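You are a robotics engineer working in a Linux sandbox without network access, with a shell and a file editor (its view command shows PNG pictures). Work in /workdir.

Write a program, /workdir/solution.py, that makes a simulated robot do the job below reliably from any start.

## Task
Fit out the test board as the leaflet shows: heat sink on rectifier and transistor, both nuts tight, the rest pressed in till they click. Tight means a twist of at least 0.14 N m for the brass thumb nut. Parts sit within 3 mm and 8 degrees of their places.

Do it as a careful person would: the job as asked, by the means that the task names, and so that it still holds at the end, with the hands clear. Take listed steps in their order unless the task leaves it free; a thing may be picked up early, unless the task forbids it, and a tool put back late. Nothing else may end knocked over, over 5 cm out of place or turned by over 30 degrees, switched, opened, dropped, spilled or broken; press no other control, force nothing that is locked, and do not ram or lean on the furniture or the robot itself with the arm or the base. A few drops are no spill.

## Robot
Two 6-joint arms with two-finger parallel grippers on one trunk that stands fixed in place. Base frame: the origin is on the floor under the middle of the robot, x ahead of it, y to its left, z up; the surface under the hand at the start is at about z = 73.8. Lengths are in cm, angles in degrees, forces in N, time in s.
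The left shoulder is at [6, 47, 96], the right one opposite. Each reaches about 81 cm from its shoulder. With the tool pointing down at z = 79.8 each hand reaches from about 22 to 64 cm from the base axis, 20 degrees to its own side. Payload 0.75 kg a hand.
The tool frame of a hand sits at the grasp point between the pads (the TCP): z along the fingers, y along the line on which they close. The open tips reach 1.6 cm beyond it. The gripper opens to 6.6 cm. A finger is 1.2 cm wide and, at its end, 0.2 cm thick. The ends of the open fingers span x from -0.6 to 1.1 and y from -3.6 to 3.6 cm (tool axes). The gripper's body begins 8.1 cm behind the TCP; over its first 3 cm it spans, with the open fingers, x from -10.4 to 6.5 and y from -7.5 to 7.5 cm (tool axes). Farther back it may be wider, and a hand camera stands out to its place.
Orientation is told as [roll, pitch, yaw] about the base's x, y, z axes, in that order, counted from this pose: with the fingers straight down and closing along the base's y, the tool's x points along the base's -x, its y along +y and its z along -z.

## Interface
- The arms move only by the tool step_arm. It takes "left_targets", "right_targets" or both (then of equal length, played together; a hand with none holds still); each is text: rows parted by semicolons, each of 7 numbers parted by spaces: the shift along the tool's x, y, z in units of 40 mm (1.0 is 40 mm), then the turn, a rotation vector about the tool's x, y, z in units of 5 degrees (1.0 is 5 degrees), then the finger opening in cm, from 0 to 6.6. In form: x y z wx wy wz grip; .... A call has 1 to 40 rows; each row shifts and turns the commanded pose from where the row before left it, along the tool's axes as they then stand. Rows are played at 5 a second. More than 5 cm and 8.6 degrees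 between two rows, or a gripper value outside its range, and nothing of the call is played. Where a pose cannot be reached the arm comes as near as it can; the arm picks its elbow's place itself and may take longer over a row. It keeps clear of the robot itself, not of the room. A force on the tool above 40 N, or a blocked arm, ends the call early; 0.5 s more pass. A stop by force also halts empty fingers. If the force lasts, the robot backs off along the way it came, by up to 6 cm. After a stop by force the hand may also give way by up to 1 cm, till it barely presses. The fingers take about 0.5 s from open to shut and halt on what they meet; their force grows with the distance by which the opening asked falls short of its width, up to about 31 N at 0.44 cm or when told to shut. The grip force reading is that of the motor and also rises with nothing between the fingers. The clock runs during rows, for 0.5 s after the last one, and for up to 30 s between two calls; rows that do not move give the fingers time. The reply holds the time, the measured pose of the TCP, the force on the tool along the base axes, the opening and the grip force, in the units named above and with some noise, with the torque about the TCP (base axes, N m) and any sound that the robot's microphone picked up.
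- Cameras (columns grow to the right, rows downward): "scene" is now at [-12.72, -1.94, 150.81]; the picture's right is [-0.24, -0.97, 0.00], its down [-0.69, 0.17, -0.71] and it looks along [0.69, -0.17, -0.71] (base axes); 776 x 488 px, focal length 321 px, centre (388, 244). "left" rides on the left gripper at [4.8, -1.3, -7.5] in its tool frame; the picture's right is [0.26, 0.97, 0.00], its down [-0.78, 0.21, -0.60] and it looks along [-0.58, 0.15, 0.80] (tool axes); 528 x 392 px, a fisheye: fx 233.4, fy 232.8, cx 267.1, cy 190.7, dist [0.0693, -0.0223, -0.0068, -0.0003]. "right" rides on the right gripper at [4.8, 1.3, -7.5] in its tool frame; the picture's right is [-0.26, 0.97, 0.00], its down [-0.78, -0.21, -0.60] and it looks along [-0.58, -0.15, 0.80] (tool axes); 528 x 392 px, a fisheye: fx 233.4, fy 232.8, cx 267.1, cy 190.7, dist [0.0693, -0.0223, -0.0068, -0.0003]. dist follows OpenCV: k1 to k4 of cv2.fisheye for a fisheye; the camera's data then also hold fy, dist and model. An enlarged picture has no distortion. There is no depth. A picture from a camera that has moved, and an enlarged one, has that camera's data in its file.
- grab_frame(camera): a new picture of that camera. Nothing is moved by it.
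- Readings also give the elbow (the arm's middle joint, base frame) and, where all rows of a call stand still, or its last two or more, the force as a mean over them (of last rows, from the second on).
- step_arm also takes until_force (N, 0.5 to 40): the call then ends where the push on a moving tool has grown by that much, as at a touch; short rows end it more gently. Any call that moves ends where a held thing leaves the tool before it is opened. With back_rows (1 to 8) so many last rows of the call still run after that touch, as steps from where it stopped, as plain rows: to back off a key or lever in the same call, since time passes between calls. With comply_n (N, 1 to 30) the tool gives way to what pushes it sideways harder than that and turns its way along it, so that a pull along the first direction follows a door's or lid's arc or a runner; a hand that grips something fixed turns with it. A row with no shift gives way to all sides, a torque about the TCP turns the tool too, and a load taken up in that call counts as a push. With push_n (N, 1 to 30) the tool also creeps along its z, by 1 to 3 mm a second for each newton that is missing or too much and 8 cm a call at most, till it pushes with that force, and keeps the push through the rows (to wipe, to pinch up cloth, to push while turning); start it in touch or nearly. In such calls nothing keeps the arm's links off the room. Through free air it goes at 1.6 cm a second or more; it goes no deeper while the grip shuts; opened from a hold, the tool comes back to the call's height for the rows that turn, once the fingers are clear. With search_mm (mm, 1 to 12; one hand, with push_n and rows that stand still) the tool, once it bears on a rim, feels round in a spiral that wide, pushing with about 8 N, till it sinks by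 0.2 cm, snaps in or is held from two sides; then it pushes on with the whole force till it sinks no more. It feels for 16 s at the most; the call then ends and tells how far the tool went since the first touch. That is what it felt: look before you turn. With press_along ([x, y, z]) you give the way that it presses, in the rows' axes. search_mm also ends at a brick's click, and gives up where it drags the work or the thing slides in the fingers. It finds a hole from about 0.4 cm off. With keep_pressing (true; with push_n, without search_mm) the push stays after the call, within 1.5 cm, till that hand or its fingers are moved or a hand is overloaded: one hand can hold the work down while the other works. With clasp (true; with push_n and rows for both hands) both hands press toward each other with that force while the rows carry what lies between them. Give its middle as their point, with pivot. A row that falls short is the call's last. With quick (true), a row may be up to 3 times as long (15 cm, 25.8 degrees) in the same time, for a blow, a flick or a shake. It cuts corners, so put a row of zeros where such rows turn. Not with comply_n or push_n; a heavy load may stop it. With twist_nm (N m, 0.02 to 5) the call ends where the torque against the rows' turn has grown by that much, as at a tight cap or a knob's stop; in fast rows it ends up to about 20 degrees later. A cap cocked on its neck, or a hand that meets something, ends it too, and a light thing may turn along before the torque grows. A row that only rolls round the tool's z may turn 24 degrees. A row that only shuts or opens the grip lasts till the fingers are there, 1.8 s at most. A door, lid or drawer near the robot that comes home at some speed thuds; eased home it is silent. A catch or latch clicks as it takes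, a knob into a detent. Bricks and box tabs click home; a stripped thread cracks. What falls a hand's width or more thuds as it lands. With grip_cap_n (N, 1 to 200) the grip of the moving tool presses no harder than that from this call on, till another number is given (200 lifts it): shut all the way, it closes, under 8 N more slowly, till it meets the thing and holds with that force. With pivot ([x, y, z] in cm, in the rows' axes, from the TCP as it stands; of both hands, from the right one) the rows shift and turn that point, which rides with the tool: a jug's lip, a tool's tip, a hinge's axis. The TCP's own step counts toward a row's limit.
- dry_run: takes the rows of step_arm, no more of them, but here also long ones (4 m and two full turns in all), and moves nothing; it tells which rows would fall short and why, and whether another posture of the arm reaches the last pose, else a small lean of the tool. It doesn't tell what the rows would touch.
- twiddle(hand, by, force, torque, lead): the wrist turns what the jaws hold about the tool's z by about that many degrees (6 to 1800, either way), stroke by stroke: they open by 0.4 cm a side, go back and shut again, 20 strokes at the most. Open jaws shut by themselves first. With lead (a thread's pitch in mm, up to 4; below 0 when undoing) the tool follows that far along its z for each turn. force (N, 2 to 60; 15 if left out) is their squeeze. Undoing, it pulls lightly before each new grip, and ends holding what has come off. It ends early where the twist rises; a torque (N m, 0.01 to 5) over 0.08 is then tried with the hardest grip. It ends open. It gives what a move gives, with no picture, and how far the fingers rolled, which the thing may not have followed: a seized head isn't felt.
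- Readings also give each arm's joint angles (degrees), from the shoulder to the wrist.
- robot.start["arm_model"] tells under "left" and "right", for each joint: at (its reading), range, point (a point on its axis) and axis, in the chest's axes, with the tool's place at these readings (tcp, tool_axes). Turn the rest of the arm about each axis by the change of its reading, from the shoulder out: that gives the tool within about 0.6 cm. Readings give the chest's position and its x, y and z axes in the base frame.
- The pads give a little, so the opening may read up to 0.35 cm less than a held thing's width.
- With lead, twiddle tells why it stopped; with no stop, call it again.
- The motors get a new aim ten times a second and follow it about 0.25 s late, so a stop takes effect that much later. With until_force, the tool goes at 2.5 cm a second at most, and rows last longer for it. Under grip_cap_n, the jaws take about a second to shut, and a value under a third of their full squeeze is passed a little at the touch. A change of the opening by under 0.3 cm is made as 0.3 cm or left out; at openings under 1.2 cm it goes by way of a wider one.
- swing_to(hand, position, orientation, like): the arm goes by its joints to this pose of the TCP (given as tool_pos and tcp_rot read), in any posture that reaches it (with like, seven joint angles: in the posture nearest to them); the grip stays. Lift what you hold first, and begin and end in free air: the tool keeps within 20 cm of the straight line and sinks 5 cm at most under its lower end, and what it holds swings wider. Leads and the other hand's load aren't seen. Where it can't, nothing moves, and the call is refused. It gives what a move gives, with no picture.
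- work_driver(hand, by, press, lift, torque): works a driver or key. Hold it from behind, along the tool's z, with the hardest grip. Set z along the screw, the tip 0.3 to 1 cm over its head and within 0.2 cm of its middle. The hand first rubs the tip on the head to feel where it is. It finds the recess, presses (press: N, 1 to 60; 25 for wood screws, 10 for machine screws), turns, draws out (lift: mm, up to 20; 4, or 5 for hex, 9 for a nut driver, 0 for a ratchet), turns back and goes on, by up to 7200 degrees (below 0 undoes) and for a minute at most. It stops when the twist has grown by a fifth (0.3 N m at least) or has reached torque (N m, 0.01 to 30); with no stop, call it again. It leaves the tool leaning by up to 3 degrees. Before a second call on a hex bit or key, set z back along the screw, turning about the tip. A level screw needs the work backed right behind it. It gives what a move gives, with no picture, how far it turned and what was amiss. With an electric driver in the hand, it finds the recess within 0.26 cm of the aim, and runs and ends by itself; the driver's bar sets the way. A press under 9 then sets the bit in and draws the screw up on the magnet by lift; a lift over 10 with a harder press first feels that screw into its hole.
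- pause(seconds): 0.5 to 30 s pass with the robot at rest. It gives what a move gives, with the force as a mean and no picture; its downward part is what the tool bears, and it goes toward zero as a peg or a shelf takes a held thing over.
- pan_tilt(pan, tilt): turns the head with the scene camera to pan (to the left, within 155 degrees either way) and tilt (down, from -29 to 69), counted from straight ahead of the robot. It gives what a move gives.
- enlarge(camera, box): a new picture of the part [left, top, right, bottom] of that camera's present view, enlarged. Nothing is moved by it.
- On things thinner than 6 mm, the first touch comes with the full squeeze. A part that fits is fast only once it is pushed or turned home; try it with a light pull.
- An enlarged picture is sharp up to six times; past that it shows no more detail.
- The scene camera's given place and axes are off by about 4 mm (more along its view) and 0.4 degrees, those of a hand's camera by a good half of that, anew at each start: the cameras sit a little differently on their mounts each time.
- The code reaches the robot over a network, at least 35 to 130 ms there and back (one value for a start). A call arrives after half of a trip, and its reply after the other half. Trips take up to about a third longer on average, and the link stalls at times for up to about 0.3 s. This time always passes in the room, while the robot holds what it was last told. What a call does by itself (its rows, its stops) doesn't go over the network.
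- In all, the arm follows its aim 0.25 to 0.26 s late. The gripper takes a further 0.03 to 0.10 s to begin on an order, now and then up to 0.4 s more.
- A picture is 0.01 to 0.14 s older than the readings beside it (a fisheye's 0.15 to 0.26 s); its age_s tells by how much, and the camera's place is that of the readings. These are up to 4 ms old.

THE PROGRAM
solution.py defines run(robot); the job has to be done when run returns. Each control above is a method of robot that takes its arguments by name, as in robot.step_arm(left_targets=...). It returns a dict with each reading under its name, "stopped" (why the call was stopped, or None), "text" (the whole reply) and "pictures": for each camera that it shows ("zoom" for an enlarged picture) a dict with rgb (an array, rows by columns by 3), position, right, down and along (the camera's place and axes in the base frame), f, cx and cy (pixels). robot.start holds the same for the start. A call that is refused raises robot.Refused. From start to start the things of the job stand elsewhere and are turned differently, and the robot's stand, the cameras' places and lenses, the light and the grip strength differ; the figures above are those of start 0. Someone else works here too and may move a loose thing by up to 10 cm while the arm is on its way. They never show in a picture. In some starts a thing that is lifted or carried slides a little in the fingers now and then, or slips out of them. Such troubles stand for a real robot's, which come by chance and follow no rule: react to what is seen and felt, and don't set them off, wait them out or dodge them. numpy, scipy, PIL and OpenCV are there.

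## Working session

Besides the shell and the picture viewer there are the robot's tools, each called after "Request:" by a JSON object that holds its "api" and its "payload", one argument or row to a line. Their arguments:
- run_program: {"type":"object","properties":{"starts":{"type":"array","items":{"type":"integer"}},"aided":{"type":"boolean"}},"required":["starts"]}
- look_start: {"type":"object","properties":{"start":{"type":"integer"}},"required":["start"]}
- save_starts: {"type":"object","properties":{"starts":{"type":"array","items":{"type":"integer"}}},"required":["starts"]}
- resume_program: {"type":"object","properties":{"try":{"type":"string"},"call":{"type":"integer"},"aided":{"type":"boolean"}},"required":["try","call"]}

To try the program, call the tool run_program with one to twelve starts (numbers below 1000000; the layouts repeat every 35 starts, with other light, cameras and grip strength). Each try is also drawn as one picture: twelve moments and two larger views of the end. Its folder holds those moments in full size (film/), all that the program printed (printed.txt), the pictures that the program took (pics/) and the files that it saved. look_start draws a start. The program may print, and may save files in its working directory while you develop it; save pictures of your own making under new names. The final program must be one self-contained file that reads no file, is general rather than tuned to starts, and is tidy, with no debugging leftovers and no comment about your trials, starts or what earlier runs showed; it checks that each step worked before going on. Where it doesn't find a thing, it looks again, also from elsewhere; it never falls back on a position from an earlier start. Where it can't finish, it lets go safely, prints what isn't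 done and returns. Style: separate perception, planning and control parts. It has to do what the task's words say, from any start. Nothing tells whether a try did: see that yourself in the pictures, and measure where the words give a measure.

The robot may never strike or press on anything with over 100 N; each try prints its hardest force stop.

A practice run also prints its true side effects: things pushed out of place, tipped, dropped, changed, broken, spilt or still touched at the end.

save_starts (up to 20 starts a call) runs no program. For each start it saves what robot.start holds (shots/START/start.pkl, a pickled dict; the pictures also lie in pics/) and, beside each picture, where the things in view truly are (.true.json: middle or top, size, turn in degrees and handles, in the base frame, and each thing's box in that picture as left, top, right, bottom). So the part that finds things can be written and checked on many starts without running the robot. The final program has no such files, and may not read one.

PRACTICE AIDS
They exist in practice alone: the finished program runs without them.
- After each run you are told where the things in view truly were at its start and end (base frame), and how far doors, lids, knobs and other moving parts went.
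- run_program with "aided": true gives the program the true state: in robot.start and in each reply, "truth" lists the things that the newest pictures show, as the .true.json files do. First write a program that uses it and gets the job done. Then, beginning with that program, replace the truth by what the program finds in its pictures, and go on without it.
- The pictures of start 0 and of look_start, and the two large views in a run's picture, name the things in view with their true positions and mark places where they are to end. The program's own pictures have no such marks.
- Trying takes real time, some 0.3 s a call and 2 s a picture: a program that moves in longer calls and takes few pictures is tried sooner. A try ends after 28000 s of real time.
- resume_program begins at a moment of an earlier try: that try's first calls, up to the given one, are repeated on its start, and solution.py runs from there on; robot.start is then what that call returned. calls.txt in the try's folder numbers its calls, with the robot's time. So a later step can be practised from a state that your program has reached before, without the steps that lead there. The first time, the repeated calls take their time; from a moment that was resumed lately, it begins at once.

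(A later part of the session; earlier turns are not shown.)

```bash
cd /workdir && cat src/h_plan.py
```

```text
# =============================================================================================
# Planning: free space, grasps and regrasps
# =============================================================================================

def skin(solids, spacing):
    """Points spread over the faces of solids."""
    points = []
    for solid in solids:
        for a, b, c in solid.corners[solid.hull.simplices]:
            count = math.ceil(max(norm(b - a), norm(c - a), norm(c - b)) / spacing * 2)
            points += [a + (b - a) * i / count + (c - a) * j / count
                       for i in range(count + 1) for j in range(count + 1 - i)]
    points = np.array(points)
    _, first = np.unique(np.floor(points / spacing), axis=0, return_index=True)
    return np.vstack([points[first]] + [solid.corners for solid in solids])


@functools.lru_cache(maxsize=None)
def body_points(kind, spacing):
    return skin(kind.solids, spacing)


BLADE_POINTS = skin(FINGERS[1][:1], 0.3)
BLADE_POINTS = BLADE_POINTS[BLADE_POINTS[:, 2] > -2.5]
FINGER_POINTS = np.vstack([BLADE_POINTS, skin(FINGERS[1], 1.0)])
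PALM_POINTS = skin(PALM + [LENS], 1.5)
KEEL = np.vstack([solid.corners for solid in PALM + [LENS]])


def finger_points(opening, points=FINGER_POINTS):
    points = points + (0.0, opening / 2, 0.0)
    return np.vstack([points, points * (1, -1, 1)])


class Terrain:
    """The height of everything on the table, seen from above."""

    CELL, LOW, HIGH = 0.1, np.array([0.0, -80.0]), np.array([90.0, 70.0])

    def __init__(self, board, parts, floor=TABLE_HEIGHT):
        self.heights = np.full(np.round((self.HIGH - self.LOW) / self.CELL).astype(int), floor, np.float32)
        self.board, self.floor, self.widened = board, floor, {}
        bodies = [apply(board, body.corners) for body in BOARD_BODIES + BAG]
        bodies += [apply(part.pose, solid.corners) for part in parts for solid in part.kind.solids]
        for corners in sorted(bodies, key=lambda corners: corners[:, 2].max()):
            outline = cv2.convexHull(np.int32((corners[:, 1::-1] - self.LOW[::-1]) / self.CELL * 16))
            cv2.fillConvexPoly(self.heights, outline, max(float(corners[:, 2].max()), floor), cv2.LINE_8, 4)
        self.heights[:round(DECK_FRONT / self.CELL)] = DECK_HEIGHT
        ys = self.LOW[1] + self.CELL * np.arange(self.heights.shape[1])
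        self.heights[:round(PEDESTAL_FRONT / self.CELL), np.abs(ys) > PEDESTAL_SIDE] = PEDESTAL_HEIGHT
        behind = self.heights[round((board[0, 3] + CLUTTER_BEHIND) / self.CELL):]
        slope = BOARD_HEIGHT + CLUTTER_SLOPE * self.CELL * np.arange(len(behind))
        behind[:] = np.minimum(slope, CLUTTER_HEIGHT)[:, None]

    def over(self, points, margin):
        """How far points lie above everything within a margin around them, less that margin."""
        if margin not in self.widened:
            cells = 2 * round(margin / self.CELL) + 1
            form = cv2.MORPH_ELLIPSE if margin < 1 else cv2.MORPH_RECT
            self.widened[margin] = cv2.dilate(self.heights, cv2.getStructuringElement(form, (cells, cells)))
        return points[..., 2] - self.widened[margin][self.cells(points)] - margin

    def cells(self, points):
        cells = np.rint((points[..., :2] - self.LOW) / self.CELL).astype(int)
        return tuple(np.moveaxis(np.clip(cells, 0, np.array(self.heights.shape) - 1), -1, 0))

    def settled(self, T, body, middle):
        """The pose in which a body, tilted about its middle and lowered onto things, has that middle lowest."""
        centre, arms, tilt = apply(T, middle), (body - middle) @ T[:3, :3].T, np.zeros(3)
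        for reach, step in ((32.0, 8.0), (6.0, 2.0), (1.4, 0.7)):
            tilts = tilt + grid(reach, step)
            points = centre + arms @ Rotation.from_rotvec(-tilts, degrees=True).as_matrix()
            lifts = -self.over(points, 0.0).min(1)
            tilt = tilts[lifts.argmin()]
        return pose(from_rotvec(tilt), centre + UP * lifts.min()) @ shifted(T, -centre)

    def room(self, points, level):
        """How far points lie from whatever rises over a level, and from the table's edges; negative inside."""
        taken = (self.heights > level + 0.4).astype(np.uint8)
        free = cv2.distanceTransform(1 - taken, cv2.DIST_L2, 5) - cv2.distanceTransform(taken, cv2.DIST_L2, 5)
        local = points[..., :2] - self.board[:2, 3]
        edges = np.minimum(local[..., 0] - TABLE_FRONT, TABLE_LEFT - local[..., 1])
        return np.minimum(free[self.cells(points)] * self.CELL, edges + 1.0)

    def crowding(self, tools, opening, shut=None):
        """A cost for how near the gripper, open and shut to a width, comes to things; infinite if it touches."""
        if len(tools) > 300:
            return np.concatenate([self.crowding(half, opening, shut) for half in np.array_split(tools, 2)])
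        fingers = np.vstack([finger_points(opening), finger_points(shut or opening, BLADE_POINTS)])
        fingers, palm = apply_each(tools, fingers), apply_each(tools, PALM_POINTS)
        cost = np.zeros(len(tools))
        for points, margin, price in ((fingers, 0.0, np.inf), (fingers, 0.1, 0.8), (fingers, 0.2, 0.25),
                                      (fingers, 0.4, 0.1), (palm, 0.3, np.inf), (palm, 0.8, 0.3), (palm, 1.5, 0.2)):
            cost[self.over(points, margin).min(1) < 0] += price
        return cost


def past_ridge(along, ridge=UP):
    """How much farther fingers that point some way should reach past a ridge or a round side, lest it squeeze out."""
    return 0.5 * max(abs(along @ ridge), abs(along[2])) * (along - (along @ ridge) * ridge)


class Grasps:
    """All ways to hold a kind of part: the tool's poses in the part's frame, widths and costs."""

    def __init__(self, kind):
        found = []
        for at, half, cost, *ridge in kind.grips:
            across, width, endwise = unit(np.array(half, float)), 2 * norm(half), half[2] > 0
            blades = finger_points(width + 0.1, BLADE_POINTS)
            angles = range(0, 360 // len(kind.alike) if endwise else 360, 5)
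            for angle, side in itertools.product(angles, (1, -1) if endwise else (1,)):
                along = from_rotvec(across * angle) @ ((1.0, 0.0, 0.0) if endwise else -UP)
                rot = np.column_stack([np.cross(side * across, along), side * across, along])
                reach = at + (0.08 + 0.22 * (1 - along[2] ** 2) ** 2) * along - rot @ TIP
                past = past_ridge(along, *ridge) * len(ridge)
                for shift, extra in ((past, 0.0), (0.0, 1.6 * norm(past)))[:1 + (norm(past) > 0.12)]:
                    tool = pose(rot, reach + shift)
                    if all(solid.depth(apply(tool, blades)).min() > 0 for solid in kind.solids):
                        found.append((tool, width, cost + extra))
        self.name = kind.name  #DEV
        self.tools, self.widths, self.costs = (np.array(column) for column in zip(*found))


class Transfer:
    """One carry: which hand takes a part how, and the pose at which it sets it down, finally or not."""

    def __init__(self, hand, grasp, width, start, end, final):
        self.hand, self.grasp, self.width, self.start, self.end, self.final = hand, grasp, width, start, end, final


class Ratchet:
    """The tool's poses, a step of angle apart and clockwise, for one stroke on a nut that is right down.

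    ease is less than 1 where the arm is so stretched that it moves unsteadily.
    """

    def __init__(self, hand, tools, step, opening, ease):
        self.hand, self.tools, self.step, self.opening = hand, tools, step, opening
        self.stroke = step * (len(tools) - 1)
        self.worth = ease * min(self.stroke, 240.0)

    def poses(self, angle, height):
        """Poses for a stroke of about so many degrees that begins at a height."""
        count = min(len(self.tools), 1 + max(1, round(angle / self.step)))
        first = (len(self.tools) - count) // 2
        return np.array([shifted(T, UP * max(0.0, height - PITCH * i * self.step / 360))
                         for i, T in enumerate(self.tools[first:first + count])])

    def between(self, one, other):
        """The poses from the one turned most like one pose back to that most like another."""
        start, end = (np.abs(self.tools[:, :3, :3] - T[:3, :3]).sum((1, 2)).argmin() for T in (one, other))
        return self.tools[np.linspace(start, end, 1 + abs(end - start)).round().astype(int)]


def paced(path):
    """Every so many postures of a fine path, so that no joint has to hurry from one to the next."""
    effort = np.r_[0.0, np.cumsum((np.abs(np.diff(path, axis=0)) / (4, 3, 3, 7, 7, 8)).max(1))]
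    marks = np.linspace(0, effort[-1], 1 + max(1, math.ceil(effort[-1])))[1:]
    return np.column_stack([np.interp(marks, effort, angles) for angles in path.T])


class Station:
    """Where a part may be, as poses with their prices, and the cost of each hand taking or leaving it by each grasp.

    The costs leave out the things around till crowding has been added.
    """

    def __init__(self, planner, kind, ways, terrain, spare, pressing=False):
        self.grasps, self.terrain, self.spare = planner.grasps(kind), terrain, spare
        self.poses = np.concatenate([T @ kind.alike for T, _ in ways])
        self.tools = self.poses[:, None] @ self.grasps.tools
        above = (self.tools[..., 2, :3] @ KEEL.T).min(-1) + self.tools[..., 2, 3] > terrain.floor + 0.3
        self.all_costs = np.full((2, *above.shape), np.inf)
        self.all_costs[:, above] = [planner.strain(hand, self.tools[above], pressing) for hand in HANDS]
        self.all_costs += np.repeat([price for _, price in ways], len(kind.alike))[:, None]
        self.costs, self.complete = self.all_costs.min(1), False

    def keep_fingertips_over(self, level):
        """Adds a cost where a fingertip's corner comes so near a level that it might come to stand on it."""
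        rise = self.tools[..., 2, :]
        lower = TIP_HALF_WIDTH * abs(rise[..., 0]) + self.grasps.widths / 2 * abs(rise[..., 1])
        self.all_costs += 3 * ramp(rise @ np.r_[TIP, 1.0] - lower - level, 0.36, 0.1)

    def add_crowding(self):
        for width in np.unique(self.grasps.widths):
            chosen = (self.all_costs < self.costs[:, None] + 4.5).any(0) & (self.grasps.widths == width)
            opening = min(width + self.spare, FULL_OPENING)
            self.all_costs[:, chosen] += self.terrain.crowding(self.tools[chosen], opening, width)
            self.all_costs[:, ~chosen & (self.grasps.widths == width)] = np.inf
        self.costs, self.complete = self.all_costs.min(1), True

    def pose(self, hand, grasp):
        return self.poses[self.all_costs[hand, :, grasp].argmin()]


class Planner:
    """Plans views, the order of work, and the cheapest series of carries, by way of the table if need be."""

    ROOM_TO_PICK, ROOM_TO_FREE = 0.9, 0.5
    CARRY_COST = 1.5
    VIEWED = np.array([-2.5, 0.0, 7.5])

    def __init__(self, rig):
        self.rig = rig
        self.known_grasps, self.failures = {}, {}

    def grasps(self, kind):
        if kind not in self.known_grasps:
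            self.known_grasps[kind] = Grasps(kind)
        return self.known_grasps[kind]

    def strain(self, hand, tools, pressing=False):
        """A cost for tool poses, infinite if they are out of reach.

        It grows with leaning, stretching, nearing the joints' limits or a pose where something went wrong
        and, to press, with seeing badly.
        """
        chain = self.rig.chains[hand]
        q = chain.posture(tools)
        room = chain.room(q)
        lean = np.degrees(np.arccos(np.clip(-tools[..., 2, 2], -1, 1)))
        cost = (lean / 70) ** 2 + np.maximum(0, 1 - room / (12 if pressing else 7)) ** 2 * 2
        cost += 2 * np.maximum(0, 0.5 - room) + (np.maximum(0, 48 - q[..., 2]) / 20) ** 2
        if pressing:
            cost += 0.5 * (1 + tools[..., 2, :3] @ unit(TIP - np.array(CAMERA_PLACES[hand]) * (1, 0, 1))) ** 2
        for T in self.failures.get(hand, ()):
            near = np.linalg.norm(tools[..., :3, 3] - T[:3, 3], axis=-1) < 6
            cost += near * ramp((tools[..., :3, :3] * T[:3, :3]).sum((-1, -2)), 2.85, 3.0)
        return np.where((room > -1.5) & (lean < 64) & (q[..., 2] > 26), cost, np.inf)

    def board_views(self, hand):
        """Postures from which a hand's camera sees the board in many different ways."""
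        chain, middle = self.rig.chains[hand], self.rig.board[:3, 3]
        heading = math.degrees(math.atan2(*(middle - chain.shoulder)[1::-1]))
        for distance, lean, aside, roll in ((26, 45, 0, 0), (42, 58, 0, 0), (19, 25, 0, 0), (22, 40, 35, -40),
                                            (22, 40, -35, 40), (20, 50, 0, 80), (24, 30, 0, 165), (20, 50, 0, -80)):
            sight = turn("z", heading + aside) @ turn("y", -lean)
            rot = sight @ TOOL_DOWN @ turn("z", roll) @ turn("y", 30)
            q = chain.solve(pose(rot, middle + distance * sight[:, 2] - rot @ CAMERA_PLACES[hand]), 3.0)
            if q is not None:
                yield q

    def viewpoint(self, point, span, terrain, arms, axis=None, shunned=()):
        """The hand and posture for a close look at a thing of some span, along an axis and away from some eyes."""
        rots = np.array([turn("z", heading) @ turn("y", -lean) @ TOOL_DOWN @ turn("z", roll)
                         for lean in (0, 20, 40) for heading in range(0, 360, 30 if lean else 360)
                         for roll in range(0, 360, 30)])
        tools = np.array([pose(rot, point - rot @ self.VIEWED * stretch)
                          for rot in rots for stretch in (1, 1 + span / 8)])
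        clear = terrain.over(apply_each(tools, np.vstack([finger_points(FULL_OPENING), PALM_POINTS])), 1.5).min(1) > 0
        best = []
        for hand, arm in arms.items():
            eyes = apply_each(tools, np.array([CAMERA_PLACES[hand]]))[:, 0] - point
            rays, q = unit(eyes), arm.chain.posture(tools)
            hidden = terrain.over(point + rays[:, None] * np.arange(0.5, 9, 0.5)[:, None], 0.2).min(1) < 0
            cost = self.strain(hand, tools) + 3 * hidden + 4 * (rays[:, 2] - 0.85) ** 2 + np.abs(q - arm.q).max(1) / 300
            cost += np.abs(np.linalg.norm(eyes, axis=1) - 14 - 0.6 * span) / 15
            cost += 0.0 if axis is None else 4 * np.maximum(0, 0.65 - np.abs(rays @ axis))
            for eye in shunned:
                cost += 2 * np.maximum(0, rays @ unit(eye - point) - 0.5)
            cost = np.where(clear & np.isfinite(cost) & (arm.chain.room(q) > 3), cost, np.inf)
            best.append((cost.min(), hand, q[cost.argmin()]))
        cost, hand, q = min(best, key=lambda entry: entry[0])
        if not np.isfinite(cost):
            raise Unreachable("no hand can get a close look")
        return hand, q

    def staging_poses(self, kind, terrain, rests):
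        """Poses at which a part might be set down, resting in some ways, at the roomiest spots near the board."""
        around = np.stack(np.meshgrid(np.arange(-17.0, -2, 0.5), np.arange(-26.0, 22, 0.5)), -1).reshape(-1, 2)
        points = np.c_[around + self.rig.board[:2, 3], np.full(len(around), TABLE_HEIGHT)]
        room, spots = terrain.room(points, terrain.floor), []
        merit = np.minimum(room, kind.span / 2 + 3.0) - 0.02 * np.abs(points[:, 1])
        for strip in range(4):
            best = np.where(np.digitize(around[:, 1], (-10, 0, 10)) == strip, merit, -np.inf).argmax()
            spots += [points[best]] * int(room[best] > min(kind.span / 2 + 0.6, 3.0))
        rests = [pose(turn("z", yaw)) @ rest for rest in rests
                 for yaw in range(0, 360 if rest[2, 2] < 0.999 else 360 // len(kind.alike), 15)]
        body = body_points(kind, 0.4)
        poses = [shifted(rest, spot) for spot in spots for rest in rests]
        return [T for T in poses if terrain.over(apply(T, body), 0.4).min() > -0.5]

    def final_station(self, place, terrain):
        ways = [(self.rig.board @ T, price) for T, price in place.ways_to_leave()]
        station = Station(self, place.kind, ways, terrain, self.ROOM_TO_FREE, True)
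        if place.fixing == LAID:
            station.keep_fingertips_over(self.rig.board[2, 3] + place.wall_height)
        station.add_crowding()
        return station

    def first_transfer(self, part, place, others):
        """The first carry on the best way of a part to a place, or None if there is no way."""
        kind, terrain = part.kind, Terrain(self.rig.board, others)
        floor = float(np.clip(part.corners[:, 2].min() - 0.05, TABLE_HEIGHT - 0.7, TABLE_HEIGHT))
        here = Station(self, kind, [(part.pose, 0.0)], Terrain(self.rig.board, others, floor), self.ROOM_TO_PICK)
        here.add_crowding()
        ends = [self.final_station(place, terrain)]
        askew = 6.0 * (part.corners[:, 2].min() > BOARD_HEIGHT - 0.6)
        if not np.isfinite(here.costs.min()):
            return None
        if (here.costs + ends[0].costs + here.grasps.costs).min() + askew < self.CARRY_COST + 0.3:
            return self.cheapest_start(here, ends, askew)
        for common in (True, False):
            staging = self.staging_poses(kind, terrain, [rest for rest in RESTS[kind] if usual(kind, rest) == common])
            ends += [Station(self, kind, [(T, 0.0)], terrain, self.ROOM_TO_PICK) for T in staging]
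            transfer = self.cheapest_start(here, ends, askew)
            if transfer:
                return transfer
        return None

    def cheapest_start(self, here, ends, toll):
        """The first carry of the cheapest series from a station to the first of some ends; a direct one pays a toll."""
        grasps = here.grasps
        carry = grasps.costs + self.CARRY_COST
        while True:
            costs = np.array([end.costs for end in ends])
            onward, after = np.r_[0.0, np.full(len(ends) - 1, np.inf)], np.zeros(len(ends), int)
            for _ in range(3):
                options = costs + onward[:, None, None]
                through = (costs + carry + options.min(0)).reshape(len(ends), -1)
                onward[1:], after[1:] = through.min(1)[1:], options.argmin(0).ravel()[through.argmin(1)][1:]
            total = here.costs + carry + costs + np.r_[toll, onward[1:]][:, None, None]
            end, hand, grasp = np.unravel_index(total.argmin(), total.shape)
            if not np.isfinite(total.min()):
                return None
            unsure = [ends[i] for i in {end, after[end], after[after[end]]} if not ends[i].complete]
            if not unsure:
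                note("plan", grasps.name, HANDS[hand], "final" if end == 0 else "stage", "cost %.1f w %.1f" % (total.min(), grasps.widths[grasp]), "lean", *[round(angle_between((T @ grasps.tools[grasp])[:3, 2], -UP)) for T in (here.pose(hand, grasp), ends[end].pose(hand, grasp))], "room", *[round(float(self.rig.chains[HANDS[hand]].room(self.rig.chains[HANDS[hand]].posture(T @ grasps.tools[grasp])))) for T in (here.pose(hand, grasp), ends[end].pose(hand, grasp))])  #DEV
                return Transfer(HANDS[hand], grasps.tools[grasp], grasps.widths[grasp], here.pose(hand, grasp),
                                ends[end].pose(hand, grasp), end == 0)
            for station in unsure:
                station.add_crowding()

    def cost_to_leave(self, hold, poses, terrain):
        """The cost of leaving a part, as it is held, at each of some poses."""
        tools = poses @ inverse(hold.grip)
        cost = self.strain(hold.arm.hand, tools)
        reached = np.isfinite(cost)
        cost[reached] += terrain.crowding(tools[reached], min(hold.width + self.ROOM_TO_FREE, FULL_OPENING))
        return cost

    def pusher(self, spot, terrain):
        """The hand and the tool's pose for shut fingertips on a spot."""
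        rots = [turn("z", heading) @ turn("y", -lean) @ TOOL_DOWN @ turn("z", roll) for roll in (0, 180)
                for lean in range(0, 61, 10) for heading in range(0, 360, 10)]
        corner = np.array([TIP_HALF_WIDTH, 0.0, 0.0])
        tools = np.array([pose(rot, spot - rot @ (TIP + np.sign(-rot[2, 0].round(2)) * corner)) for rot in rots])
        crowding = np.min([terrain.crowding(pose(None, UP * height) @ tools, 0.0) + price
                           for height, price in ((0.45, 0.0), (1.5, 9.0))], 0)
        costs = np.array([self.strain(hand, tools, True) + crowding for hand in HANDS])
        if not np.isfinite(costs.min()):
            raise Unreachable("no hand reaches the top of a part")
        hand, best = np.unravel_index(costs.argmin(), costs.shape)
        return HANDS[hand], tools[best]

    def way_out(self, part, terrain):
        """A spot on top of a part, and the shift by which that is best drawn to bring the part into the open."""
        body = apply(part.pose, body_points(part.kind, 0.15))
        ways = circle(2.0, 24)
        swept = body[::5] + ways[:, None, None] * np.array([0.4, 1.0, 2.0])[:, None, None]
        way = ways[np.minimum(terrain.room(swept, body[:, 2].min()), 2.5).min(2).sum(1).argmax()]
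        apart = np.linalg.norm((body - part.centre + 0.3 * way)[:, :2], axis=1)
        rolls = part.kind.folds == 0 and abs(part.pose[2, 2]) < 0.7
        return body[(body[:, 2] - 3 * np.maximum(apart - 0.1, 0)).argmax()], way * (1.6 if rolls else 2.5)

    def ratchets(self, foot, terrain, roll, opening, crowding):
        """All strokes with which a hand, rolled by an angle, can turn a nut at a point, with their merits."""
        pinch, depth = foot + UP * (KINDS["nut"].grips[0][0][2] + abs(roll) / 120), 0.2 - abs(roll) / 100
        step = 360 / FLUTES / 8
        for hand, lean in itertools.product(HANDS, range(0, 61, 3)):
            chain = self.rig.chains[hand]
            outward = math.degrees(math.atan2(*(foot - chain.shoulder)[1::-1]))
            rots = [turn("z", outward + heading) @ turn("y", -lean) @ TOOL_DOWN @ turn("z", roll)
                    for heading in np.arange(170, -171, -step)]
            tools = np.array([pose(rot, pinch + depth * rot[:, 2] + 0.8 * past_ridge(rot[:, 2]) - rot @ TIP)
                              for rot in rots])
            q = chain.posture(tools)
            pace = np.abs(np.gradient(q, axis=0)).max(1) / step
            good = (chain.room(q) > 0.8) & (pace < 6) & (q[:, 2] > 26)
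            good[good] = terrain.crowding(tools[good], opening) < crowding
            for chosen, ease in ((good & (q[:, 2] > 44), 1.0), (good & (q[:, 2] > 35), 0.55), (good, 0.15)):
                for usable, run in itertools.groupby(range(len(tools)), chosen.__getitem__):
                    run = list(run)
                    if usable and len(run) > 4:
                        ratchet = Ratchet(hand, tools[run], step, opening, ease)
                        yield ratchet.worth - 0.2 * lean - 3 * pace[run].max(), ratchet

    def ratchet(self, foot, terrain):
        """The best stroke for a nut; where room is scant, the fingers open less and one is raised."""
        found = list(self.ratchets(foot, terrain, 0, 3.2, 0.9))
        for roll, crowding in ((0, 0.9), (8, 0.9), (-8, 0.9), (15, 2.0), (-15, 2.0)):
            if not any(ratchet.worth > 22 for _, ratchet in found):
                found += self.ratchets(foot, terrain, roll, 2.8, crowding)
        if not found:
            raise Mishap("no hand can turn the nut")
        best = max(found, key=lambda entry: entry[0])[1]
        note("ratchet", best.hand, best.stroke, best.opening, "lean", round(angle_between(best.tools[0][:3, 2], -UP)), "tilt %.0f" % np.degrees(best.tools[0][2, 1]), "elbow %.0f" % self.rig.chains[best.hand].posture(best.tools)[:, 2].min())  #DEV
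        return best

    def next_place(self, places, parts):
        """Of the places of one step, the one that would get hardest to fill once the others are."""
        def cost(place, filled):
            added = [Part(other.kind, self.rig.board @ other.pose) for other in filled]
            station = self.final_station(place, Terrain(self.rig.board, parts + added))
            return min((station.costs + station.grasps.costs).min(), 20.0)

        def regret(place):
            return round(cost(place, [other for other in places if other is not place]) - cost(place, []), 1)

        return max(places, key=regret) if len(places) > 1 else places[0]


def route(chain, q, goal, terrain, points, margin=1.2):
    """Postures from q to a goal posture: straight up, over all that is in the way, and straight down.

    points, in the tool frame, are kept clear of the terrain.
    """
    ends = [chain.forward(q), chain.forward(goal)]
    count = 3 + int(max(np.abs(goal - q).max() / 6, norm(ends[1][:3, 3] - ends[0][:3, 3]) / 2.5))
    shares = (1 - np.cos(np.linspace(0, np.pi, count))) / 2
    tools = np.array([chain.forward(q + share * (goal - q)) for share in shares])
    lifts = np.maximum(0, -terrain.over(apply_each(tools, points), margin).min(1))
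    lifts = np.max([np.pad(lifts, 2, "edge")[i:i + count] for i in range(5)], 0)
    lifts = np.max(lifts - 0.8 * np.abs(np.subtract.outer(range(count), range(count))), 1)
    rising, sinking = (np.linspace(0, lift, 1 + math.ceil(lift / 0.9))[:-1] for lift in lifts[[0, -1]])
    path = chain.posture(np.array([shifted(ends[0], UP * lift) for lift in rising[1:]]
                                  + [shifted(T, UP * lift) for T, lift in zip(tools, lifts)]
                                  + [shifted(ends[1], UP * lift) for lift in sinking[::-1]]))
    if not np.isfinite(path).all():
        raise Mishap("the arm can't rise over what is in its way")
    return path


class Hunch:
    """Weighted guesses of how far a held part truly is from where it is thought to be, narrowed by touch."""

    PLAY = 0.11

    def __init__(self, covariance, line_of_sight, doubt):
        covariance = covariance + np.eye(3) * doubt ** 2 + np.outer(line_of_sight, line_of_sight) * 0.15 ** 2
        self.errors = np.random.default_rng(0).multivariate_normal(np.zeros(3), covariance, 3000)
        self.errors[::5] *= 2.2
        self.weights = np.ones(len(self.errors))

    def add_height(self, height):
        """The part touched the rim, thought to be this far over it."""
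        self.weights *= 0.02 + np.exp(-0.5 * ((height + self.errors[:, 2]) / 0.09) ** 2)

    def add_miss(self, at, trust):
        """The part came to rest on the rim, thought to be this far from the middle of the opening."""
        self.weights *= 1 - trust * ramp(np.abs(at + self.errors)[:, :2].max(1), self.PLAY + 0.05, self.PLAY - 0.03)

    def best_aim(self):
        """The sideways offset at which the part is likeliest to go in."""
        aims = grid(0.6, 0.04)
        across = np.linalg.norm(aims[:, None, :2] + self.errors[:, :2], axis=2)
        return aims[(np.exp(-0.5 * (across / self.PLAY) ** 2) @ self.weights).argmax()]
```

```bash
cd /workdir && cat src/m_job.py && cat src/g_scene.py
```

```text
# =============================================================================================
# The job
# =============================================================================================

class Job:
    """Works through the leaflet, and gets over mishaps by looking again and trying anew."""

    TRIES_IN_A_ROW, TRIES_IN_ALL = 15, 60

    def __init__(self, robot):
        self.troubles = (Mishap, robot.Refused, ValueError, IndexError)
        self.rig = Rig(robot.start)
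        self.arms = {hand: Arm(robot, self.rig, hand) for hand in HANDS}
        self.scene = Scene(robot, self.rig, self.arms)
        self.planner = Planner(self.rig)
        self.worker = Worker(self.rig, self.arms, self.scene, self.planner)
        self.prepared = self.checked = False

    def prepare(self):
        """Clears the view, finds the board, calibrates both arms against it and finds the parts."""
        for hand, arm in self.arms.items():
            arm.swing(arm.chain.posture(Worker.PARKING[hand]))
        self.scene.find_board()
        for hand, arm in self.arms.items():
            seen = 0
            for q in self.planner.board_views(hand):
                self.worker.travel(arm, q)
                seen += self.scene.sight_board(hand)
            if seen < 2:
                raise Mishap(f"the {hand} hand's camera doesn't show the board")
        self.survey()
        self.prepared = True

    def survey(self):
        self.worker.clear_view()
        pictures = self.scene.overview()
        self.scene.survey(pictures)
        if self.scene.missing():
            self.scene.search(pictures, anyhow=True)
        note("survey: missing", [kind.name for kind in self.scene.missing()])  #DEV

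    def searches(self):
        """Looks for the missing parts ever more thoroughly, and yields before and after each look."""
        yield
        for _ in range(2):
            self.survey()
            yield
        for point in self.scene.scan_points():
            with contextlib.suppress(Unreachable):
                self.scene.search([Features(self.worker.close_look(point, 18.0), point)], anyhow=True)
                yield

    def choice(self, place):
        """The loose part that is meant for a place; of two of a kind, the left one goes to the left place."""
        parts = sorted(self.scene.loose(place.kind), key=lambda part: -part.centre[1])
        rank = sum(other.kind is place.kind and other.at[0] < place.at[0] for other in self.scene.open_places())
        there = [part for part in parts if norm(part.centre - apply(self.rig.board, place.at)) < 2.0]
        return there[0] if there else parts[min(rank, len(parts) - 1)]

    def part_for(self, place):
        """A loose part for a place, which a close look has borne out."""
        for _ in self.searches():
            while self.scene.loose(place.kind):
                with contextlib.suppress(NotThere):
                    part = self.choice(place)
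                    self.worker.inspect(part)
                    return part
        self.scene.refuted.clear()
        raise Mishap(f"no {place.kind.name} is found")

    def bring(self, place):
        """Takes a part to a place, regrasping it on the table as needed, and fixes it there."""
        worker, part = self.worker, self.part_for(place)
        fix = {LAID: worker.lay, SCREWED: worker.screw, CLICKED: worker.click}[place.fixing]
        for _ in range(9):
            worker.inspect(part)
            if worker.fix_as_it_sits(part, place):
                break
            transfer = self.planner.first_transfer(part, place, self.scene.others(part))
            if not transfer:
                worker.drag(part)
            elif worker.pick(part, transfer):
                if transfer.final:
                    fix(place, inverse(self.rig.board) @ transfer.end)
                    break
                worker.put_down(transfer.end)
        else:
            raise Mishap(f"the {place.kind.name} keeps lying wrong")
        part.place = place

    def free_hands(self):
        """Sets down what is still held, and takes both arms out of the way."""
        worker, hold = self.worker, self.worker.hold
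        if hold and not hold.renew():
            worker.hold = None
            self.scene.forget(hold.part)
        for arm in self.arms.values():
            if arm.astray and not (worker.hold and hold.arm is arm):
                arm.set_fingers(min(max(arm.width + 0.8, 3.0), FULL_OPENING), grip_cap_n=Worker.FULL_GRIP)
            arm.regain()
        if worker.hold:
            worker.set_aside()
        worker.clear_view()

    def recover(self):
        """Frees the hands after a mishap, notes where they were, and looks at the board and the table anew."""
        for hand, arm in self.arms.items():
            if not self.worker.parked(arm):
                self.planner.failures.setdefault(hand, []).append(arm.tool)
        self.free_hands()
        self.scene.review()
        self.survey()

    def advance(self):
        """Does the next thing that the leaflet asks for; at the end, looks whether all is still in place."""
        places = self.scene.open_places()
        step = [place for place in places if place.step == places[0].step]
        if not self.prepared:
            self.prepare()
        elif (not step or step[0].fixing == CLICKED) and not self.worker.nuts_tight:
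            self.worker.tighten_nuts()
        elif step:
            self.bring(self.planner.next_place(step, [part for part in self.scene.parts if part.place]))
        else:
            self.worker.clear_view()
            self.scene.review()
            if self.scene.open_places():
                raise Mishap("the board doesn't pass its last check")
            self.checked = True

    def build(self):
        in_a_row = in_all = 0
        while not self.checked and in_a_row < self.TRIES_IN_A_ROW and in_all < self.TRIES_IN_ALL:
            try:
                if in_a_row and self.prepared:
                    self.recover()
                self.advance()
                in_a_row, self.planner.failures = 0, {}
                on_progress(self)  #DEV
            except self.troubles as trouble:
                in_a_row, in_all = in_a_row + 1, in_all + 1
                print("Trouble:", trouble)
                on_mishap(self)  #DEV

    def give_up(self):
        """Lets go safely and tells what isn't done."""
        for _ in range(2 * self.prepared):
            try:
                self.free_hands()
            except self.troubles as trouble:
                print("Trouble:", trouble)
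        undone = [f"{place.kind.name} not in place" for place in self.scene.open_places()]
        undone += ["nuts not tight"] * (not self.worker.nuts_tight)
        print("Not done:", ", ".join(undone) or "the last check of the board")


def run(robot):
    job = Job(robot)
    job.build()
    if job.checked:
        print("The board is fitted out.")
    else:
        job.give_up()


# =============================================================================================
# Perception: what is known of the scene
# =============================================================================================

class Mishap(Exception):
    """A step didn't work out; the text tells what was seen or felt."""


class Unreachable(Mishap):
    """No hand can get where it would have to."""


class NotThere(Mishap):
    """A close look doesn't bear out where a part was thought to be."""


class Slip(Mishap):
    """A move ended as a thing left the fingers."""


def arm_bodies(arm):
    """An arm's fingers, hand and forearm as bodies that hide things."""
    tool, points, _ = arm.chain.frames(arm.q)
    forearm = Solid(np.vstack([end + block((5.0, 5.0, 5.0)).corners for end in points[2:4]]))
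    return ([(tool @ pose(None, (0, side * arm.width / 2, 0)), FINGERS[side], 0.12) for side in (-1, 1)],
            [(tool, PALM + [LENS], 0.3), (np.eye(4), [forearm], 0.0)])


class Scene:
    """Takes the pictures, and keeps the list of parts and their poses up to date from them."""

    AREA = np.array([[-22.0, -52.0], [7.0, 31.0]])
    WIDE_AREA = np.array([[-23.0, -60.0], [13.0, 33.0]])

    def __init__(self, robot, rig, arms):
        self.robot, self.rig, self.arms = robot, rig, arms
        self.lenses = {name: View(picture) for name, picture in robot.start["pictures"].items()}
        self.greys = {name: np.zeros((0, 3)) for name in self.lenses}
        self.parts, self.refuted = [], []

    def cast(self, camera):
        """How much too strongly a camera shows red, green and blue."""
        greys = self.greys[camera]
        return np.clip(np.median(greys / greys.mean(1)[:, None], 0), 0.78, 1.28) if len(greys) > 60 else np.ones(3)

    def learn_cast(self, view, board):
        """Keeps the tones in which a view shows the grey mat around the board."""
        spots = apply(board, MAT_SPOTS)
        tones = sample(view.image, view.project(spots[view.shows(spots)]))
        unclipped = (tones.min(1) > 30) & (tones.max(1) < 245)
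        self.greys[view.camera] = np.vstack([self.greys[view.camera], tones[unclipped]])

    def look(self, camera, point, size):
        """An enlarged view of so many cm around a point."""
        lens = self.lenses[camera]
        joints = None if camera == "scene" else self.arms[camera].q
        lens.pose = self.rig.camera(camera, lens.reading if joints is None else joints)
        half = size / 2 / norm(point - lens.eye) * lens.focal[0] * (lens.size / lens.size[1] if joints is None else 1)
        half = np.clip(half, lens.size / 13 if joints is None else 30, lens.size / 2 - 1 if joints is None else 130)
        middle = np.clip(lens.project(point), half, lens.size - half)
        reply = self.robot.enlarge(camera=camera, box=np.r_[middle - half, middle + half].astype(int).tolist())
        view = self.rig.view(reply["pictures"]["zoom"], camera, joints)
        view.cast = self.cast(camera)
        bodies = []
        for hand, arm in self.arms.items():
            fingers, rest = arm_bodies(arm)
            bodies += fingers + ([] if hand == camera else rest)
        return view.behind(bodies, point, size)

    def look_at(self, camera, part):
        return self.look(camera, part.centre, part.kind.span + 3.0)

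    def others(self, part):
        return [other for other in self.parts if other is not part]

    def screened(self, view, part, centre=None):
        """A view with the things in its way that may hide a part."""
        bodies = [(other.pose, other.kind.solids, 0.06) for other in self.others(part)]
        bodies += [(self.rig.board, BOARD_BODIES, -0.03)]
        return view.behind(bodies, part.centre if centre is None else centre, part.kind.span / 2 + 1.0)

    def head_picture(self):
        return self.robot.grab_frame(camera="scene")["pictures"]["scene"]

    def find_board(self):
        """Searches the table for the board with the head's camera, turned other ways if need be, and faces the work."""
        ahead = pose(turn("z", -90), (52.0, 5.0, BOARD_HEIGHT))
        for next_pan in (0.0, 25.0, -25.0, 0.0):
            board = search_board(self.rig.view(self.head_picture(), "scene"), ahead, (24, 18), range(-12, 13, 3))
            self.rig.first_guess = board
            self.robot.pan_tilt(pan=math.degrees(math.atan2(board[1, 3] - 9, board[0, 3])), tilt=53)
            self.lenses["scene"] = View(self.head_picture())
            if self.sight_board("scene"):
                return
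            self.robot.pan_tilt(pan=next_pan, tilt=50)
        raise Mishap("the board isn't seen")

    def sight_board(self, camera):
        """Calibrates a camera, and its arm, by one more view of the board. False if that isn't seen well."""
        T = self.rig.board
        view = self.look(camera, T[:3, 3], 23.0)
        T = search_board(view, T, (4, 4), range(-9, 10))
        T = fit_shape([view], BOARD_SHAPE, T, (1, 1, 0.05, 0.5, 0.5, 5), (0.5, 0.4, 0.3, 0.3)).pose
        fit = fit_shape([view], BOARD_SHAPE, T, (1, 1, 1, 5, 5, 5), (0.4, 0.3, 0.3, 0.2, 0.2, 0.12, 0.08, 0.05, 0.05))
        if fit.support > 0.45:
            self.learn_cast(view, fit.pose)
            self.rig.add(view, fit)
            self.rig.solve()
        return fit.support > 0.45

    def on_board(self, spots):
        local = apply(inverse(self.rig.board), np.c_[spots, np.zeros(len(spots))])
        return (np.abs(local[:, :2]) < np.array(BOARD_FRAME) / 2).all(1)

    def off_board(self, spots):
        return ~self.on_board(spots)

    def open_places(self):
        return [place for place in PLACES if all(part.place is not place for part in self.parts)]

    def missing(self):
        """The kinds of those parts that the leaflet asks for and that aren't known to be anywhere."""
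        kinds = [place.kind for place in PLACES]
        for part in self.parts:
            kinds.remove(part.kind)
        return kinds

    def loose(self, kind):
        return [part for part in self.parts if part.kind is kind and not part.place]

    def scan_points(self):
        """Points spread over the table, those near the board first."""
        steps = sorted(itertools.product((-14.0, 2.0), np.arange(-48.0, 33.0, 16.0)), key=norm)
        return [self.rig.board[:3, 3] + (x, y, -1.0) for x, y in steps]

    def overview(self):
        """Features of enlarged pictures that cover the table."""
        points = [self.rig.board[:3, 3] + (x, y, -1.0) for x in (-14.0, 0.0) for y in (-42.0, -22.0, -2.0, 18.0)]
        return [Features(self.look("scene", point, 24.0), point) for point in points]

    def survey(self, pictures):
        """Finds all loose parts anew. Those that lie as before keep what is known of them."""
        known = [part for part in self.parts if not part.place]
        self.parts = [part for part in self.parts if part.place]
        self.search(pictures, known=known)

    def search(self, pictures, anyhow=False, known=()):
        """Looks for the missing parts on the table; anyhow also looks farther, on the board and for odd poses."""
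        low, high = self.rig.board[:2, 3] + (self.WIDE_AREA if anyhow else self.AREA)
        sightings = []
        for kind in dict.fromkeys(self.missing()):
            sightings += search_area(pictures, kind, low, high, self.off_board, FLOOR_GUESS, anyhow)
            sightings += self.search_on_board(pictures, kind) if anyhow else []

        def as_before(sighting):
            return next((part for part in known if part.views and part.kind is sighting.kind
                         and norm(part.centre - sighting.centre) < 0.7), None)

        for sighting in sorted(sightings, key=lambda sighting: -sighting.merit - 0.3 * bool(as_before(sighting))):
            part = as_before(sighting) or Part(sighting.kind, sighting.pose, 0.5 * sighting.sureness)
            refuted = sum(kind is part.kind and norm(at - part.centre) < max(1.0, kind.span / 4)
                          for kind, at in self.refuted)
            if (part.kind in self.missing() and sighting.merit > (0.2 if anyhow or part.views else 0.3) + 0.25 * refuted
                    and not any(overlap(part, other) for other in self.parts)):
                self.parts.append(part)
                note("seen", part.kind.name, part.centre, round(sighting.merit, 2), round(part.sureness, 1), quiet=1)  #DEV

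    def search_on_board(self, pictures, kind):
        """Sightings of a kind of part that rests on the board, or on what stands there, or is in its place."""
        corners = self.rig.board[:2, 3] + np.array([[-0.5], [0.5]]) * BOARD_FRAME[::-1]
        terrain, body = Terrain(self.rig.board, self.parts), body_points(kind, 0.3)
        sightings = [sighting for height in (0.0, 0.6, 1.6) for sighting in
                     search_area(pictures, kind, *corners, self.on_board, BOARD_HEIGHT + height, True, 3)
                     if terrain.over(apply(sighting.pose, body), 0.2).min() < 0.15]
        return sightings + [sighting for features in pictures for sighting in self.search_places(features, kind)]

    def search_places(self, features, kind, near=None):
        """Sightings of a kind of part that sits, well or askew, in an open place: in any, or in one near a point."""
        starts = [self.rig.board @ T for place in self.open_places() if place.kind is kind
                  for T in place.ways_to_sit(place.pose)]
        return [refined(features, kind, T, 0.16) for T in starts
                if features.view.shows(apply(T, UP * kind.size[2]), 12)[0]
                and (near is None or norm(apply(T, kind.middle) - near) < 1.5)]

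    def forget(self, part):
        self.parts = self.others(part)

    def sunk(self, sighting):
        """How surely a sighting is wrong for reaching into the board or the table, from 0 to 1."""
        body = apply(inverse(self.rig.board) @ sighting.pose, body_points(sighting.kind, 0.6))
        inside = np.c_[np.array(BOARD_FRAME) / 2 - np.abs(body[:, :2]), -body[:, 2]].min(1)
        return ramp(np.maximum(inside, TABLE_HEIGHT - 0.4 - BOARD_HEIGHT - body[:, 2]).max(), 0.5, 1.0)

    def likely_ways(self, part, features, height):
        """The best sightings of a loose part in a close view; the worse it fits, the more ways are tried."""
        kind, centre = part.kind, part.centre
        options = [refined(features, kind, part.pose, 1.0)]
        if not part.views or part.sureness < 0.9 or options[0].support < 0.8 or norm(options[0].centre - centre) > 0.45:
            options += other_ways(features, kind, centre, height) + self.search_places(features, kind, centre)
            best = max(options, key=lambda sighting: sighting.rank)
            tilt = norm(difference(laid_flat(kind, best.pose), kind.levelled(best.pose))[3:])
            if best.support < 0.88 or tilt > 10 or self.sunk(best):
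                options += propped_ways(features, kind, centre, height, Terrain(self.rig.board, self.others(part)))
        for sighting in options:
            sighting.merit *= 1 - 0.6 * self.sunk(sighting)
        return sorted(options, key=lambda sighting: -sighting.rank)[:4]

    def examine(self, part, view):
        """Corrects the pose of a loose part, and which end is its top, from a close view."""
        view, kind = self.screened(view, part), part.kind
        features = Features(view, part.centre, 0.5)
        height = part.corners[:, 2].min()
        height = height if height > TABLE_HEIGHT + 0.8 else FLOOR_GUESS
        options = self.likely_ways(part, features, height)
        seen = max(options, key=lambda sighting: sighting.rank * (1 + 2 * backing(part.views, sighting)))
        if backing(part.views, seen) < 0.5:
            part.views = []
        rivals = [rival for other in KINDS.values() if other.colour == kind.colour and other is not kind
                  and not part.views and not part.sureness > 2 and abs(other.span - kind.span) < 1.0
                  for rival in other_ways(features, other, part.centre, height)]
        note("examine", kind.name, "merit %.2f sup %.2f sure %.1f" % (seen.merit, seen.least_support, seen.sureness), seen.centre - part.centre, "back %.2f" % backing(part.views, seen), max([round(r.merit, 2) for r in rivals], default=""), show=(view, kind, seen.pose))  #DEV
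        if (seen.merit < 0.17 or seen.least_support < 0.5 or any(rival.merit > 1.2 * seen.merit for rival in rivals)
                or any(overlap(seen, other) for other in self.others(part) if other.place)):
            self.refuted.append((kind, part.centre))
            self.forget(part)
            raise NotThere(f"the {kind.name} isn't where it was seen")
        agreement = seen.pose[:3, 2] @ part.pose[:3, 2]
        sureness = seen.sureness + part.sureness * round(agreement) * (norm(seen.centre - part.centre) < 1.5)
        T = seen.pose @ kind.upended if sureness < 0 and kind.marked else seen.pose
        flat = fit_shape([view], kind.shape, laid_flat(kind, T), (0.3, 0.3, 0.15, 0.3, 0.3, 3), (0.2, 0.12, 0.08, 0.05),
                         pivot=seen.centre)
        part.leaning = flat.support < seen.support - 0.07 or part.leaning and bool(part.views)
        note("  flat", "%.2f" % flat.support, "tilt %.1f" % norm(difference(laid_flat(kind, T), kind.levelled(T))[3:]), part.leaning, truth(part), quiet=1)  #DEV
        T, tilt = (T, 3.0) if part.leaning else (flat.pose, 0.2)
        part.views = part.views[-1:] + [view]
        if len(part.views) > 1:
            T = fit_shape(part.views, kind.shape, T, (1, 1, 0.25, tilt, tilt, 8), (0.3, 0.2, 0.12, 0.08),
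                          pivot=seen.centre).pose
            T = fit_shape([view], kind.shape, T, (0.08, 0.08, 0.08, tilt / 4, tilt / 4, 0.7), (0.12, 0.08, 0.05),
                          pivot=seen.centre).pose
        part.pose, part.sureness, part.support = kind.levelled(T), abs(sureness), seen.support

    def board_seen(self, view):
        """The board's pose as a view shows it."""
        board = self.rig.board
        screened = view.behind([(part.pose, part.kind.solids, 0.1) for part in self.parts], board[:3, 3], 16.0)
        spread = (0.1, 0.1, 0.1, 0.1, 0.1, 0.2) if view.camera == "scene" else (0.25, 0.25, 0.15, 0.3, 0.3, 0.6)
        fit = fit_shape([screened], BOARD_SHAPE, board, spread, (0.4, 0.3, 0.2, 0.12, 0.08, 0.05, 0.05))
        note("  board", view.camera, difference(fit.pose, board), "sup %.2f len %.0f" % (fit.support, fit.length), quiet=1)  #DEV
        return fit.pose if fit.support > 0.47 and fit.length > 5 else board

    def board_view(self, camera, point, size):
        """A view of a spot on the board, with the board's pose as it shows it."""
        view = self.look(camera, point, size)
        return view, self.board_seen(view)

    def board_overview(self):
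        return self.board_view("scene", self.rig.board[:3, 3] + UP, 21.0)

    def fit_on_board(self, views, part, expected, spread, pivot=None):
        """The fit of a part, in the board's frame, to such views."""
        views = [self.screened(view, part).within(board) for view, board in views]
        fit = fit_shape(views, part.kind.with_lid, expected, spread, (0.3, 0.2, 0.12, 0.08, 0.05, 0.05), pivot=pivot)
        note("on board" if pivot is not None else "  board part", part.kind.name, difference(fit.pose, expected), "sd", np.sqrt(np.diag(fit.covariance))[:3], "sup %.2f len %.1f" % (fit.support, fit.length), truth(part), show=(views[-1], part.kind, fit.pose) if pivot is not None else None, quiet=pivot is None)  #DEV
        return fit

    def see_held(self, hold):
        """Corrects how a part sits in a hand from that hand's camera, and returns the view."""
        arm, part = hold.arm, hold.part
        view = self.look(arm.hand, part.centre - UP, max(part.kind.span + 3.0, 9.0))
        fit = found_in_hand(view.within(arm.tool), part.kind, hold.first_grip)
        change = difference(fit.pose, hold.first_grip)
        note("in hand", change, "sup %.2f len %.1f" % (fit.support, fit.length), show=(view, part.kind, arm.tool @ fit.pose))  #DEV
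        if fit.support > 0.35:
            hold.grip = fit.pose
            if norm(change[:3]) > 0.3 or norm(change[3:]) > 3:
                hold.first_grip = fit.pose
        hold.follow()
        return view

    def see_over_board(self, hold):
        """The fit of a held part in the board's frame, from pictures that show both."""
        views = [self.see_held(hold), self.look("scene", hold.part.centre, 18.0)]
        views = [(view, self.board_seen(view)) for view in views]
        into_board = inverse(views[0][1])
        return self.fit_on_board(views, hold.part, into_board @ hold.part.pose, (0.15, 0.15, 0.15, 1, 1, 1),
                                 apply(into_board @ hold.arm.tool, TIP))

    def see_in_place(self, part, place, views):
        """Corrects the pose of a part that should sit in a place; True if it does and rests on no wall."""
        kind = part.kind
        guesses = place.ways_to_sit(inverse(self.rig.board) @ part.pose)
        fits = [self.fit_on_board(views, part, guess, (0.12, 0.12, 0.1, 2, 2, 3)) for guess in guesses]
        pictures = [Features(self.screened(view, part).within(board), place.at) for view, board in views]
        fit = max(fits, key=lambda fit: fit.support + 0.04 * (fit is fits[0])
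                  + 0.5 * np.mean([features.lining(kind, fit.pose) for features in pictures]))
        part.pose = self.rig.board @ fit.pose
        miss = norm(apply(fit.pose, kind.middle) - apply(guesses[0], kind.middle))
        note("in place?", kind.name, fits.index(fit), np.array([f.support for f in fits]), np.array([np.mean([F.lining(kind, f.pose) for F in pictures]) for f in fits]), difference(fit.pose, guesses[0]), truth(part))  #DEV
        return fit.support > 0.45 and miss < 0.28 and angle_between(fit.pose[:3, 2], UP) < 4.0

    def see_nut(self, nut, place, views):
        """Corrects the pose of a nut on its stud, and tells how high it stands; None if it isn't there."""
        fits = [self.fit_on_board(views, nut, shifted(place.pose, UP * height), (0.03, 0.03, 0.2, 0.3, 0.3, 0.3))
                for height in (0.1, 0.55, 1.0)]
        fit = max(fits, key=lambda fit: fit.support)
        nut.pose = self.rig.board @ fit.pose
        return fit.pose[2, 3] - place.at[2] if fit.support > 0.5 else None

    def still_shows(self, part, view, board):
        """Whether a view shows a part, by its edges and its colours, where it was; less will do after a close look."""
        fit = self.fit_on_board([(view, board)], part, inverse(self.rig.board) @ part.pose, (0.1, 0.1, 0.1, 2, 2, 2))
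        centre = apply(fit.pose, part.kind.middle)
        score = Features(self.screened(view, part).within(board), centre).match(part.kind, fit.pose, centre[None])[0]
        note("  shows", part.kind.name, "%.2f" % score, centre - apply(part.place.pose, part.kind.middle), quiet=1)  #DEV
        return score > (0.1 if part.views else 0.23) and norm(centre - apply(part.place.pose, part.kind.middle)) < 0.35

    def review(self):
        """Forgets those parts that were put in their places and are now seen not to be there."""
        views = [self.board_overview()]
        placed = [part for part in self.parts if part.place]
        last_step = max((part.place.step for part in placed), default=0)
        for part in placed:
            if part.place.fixing == SCREWED:
                there = self.see_nut(part, part.place, views) is not None
            elif part.place.fixing == LAID:
                there = part.place.step < last_step or self.see_in_place(part, part.place, views)
            else:
                there = self.still_shows(part, *views[0])
            if not there:
                print(f"The {part.kind.name} isn't seen in its place any more.")
                self.forget(part)

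    def see_flutes(self, nut, hand):
        """The angle at which the flutes of a nut stand, as a complex number that goes round once for each flute."""
        view = self.look(hand, nut.centre, 4.0)
        T = fit_shape([view], nut.kind.shape, nut.pose, (0.2, 0.2, 0.1, 0.3, 0.3, 0.1)).pose
        ring = circle(2.08, 360)
        flank = np.array([T[:3, 3] + ring + UP * height for height in np.arange(0.6, 1.1, 0.1)])
        facing = (unit(view.eye - flank[-1]) * unit(ring)).sum(1) > 0.12
        facing &= view.shows(flank[0]) & view.shows(flank[-1])
        tones = np.log(sample(view.image, view.project(flank)) + 25.0).mean(0)
        steps = np.linalg.norm(np.roll(tones, 1, 0) - np.roll(tones, -1, 0), axis=1)[facing]
        steps = steps / (steps + np.median(steps) * 2 + 1e-6) if len(steps) else steps
        waves = ((ring[facing] @ (1, 1j, 0)) / 1.04) ** FLUTES
        return (steps - steps.sum() / max(len(steps), 1)) @ waves


def overlap(one, other):
    """Whether the middle of either part lies in or close by the other."""
    return any(solid.depth(apply(inverse(a.pose), b.centre)) < 0.4 * b.kind.size.min()
               for a, b in ((one, other), (other, one)) for solid in a.kind.solids)
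```

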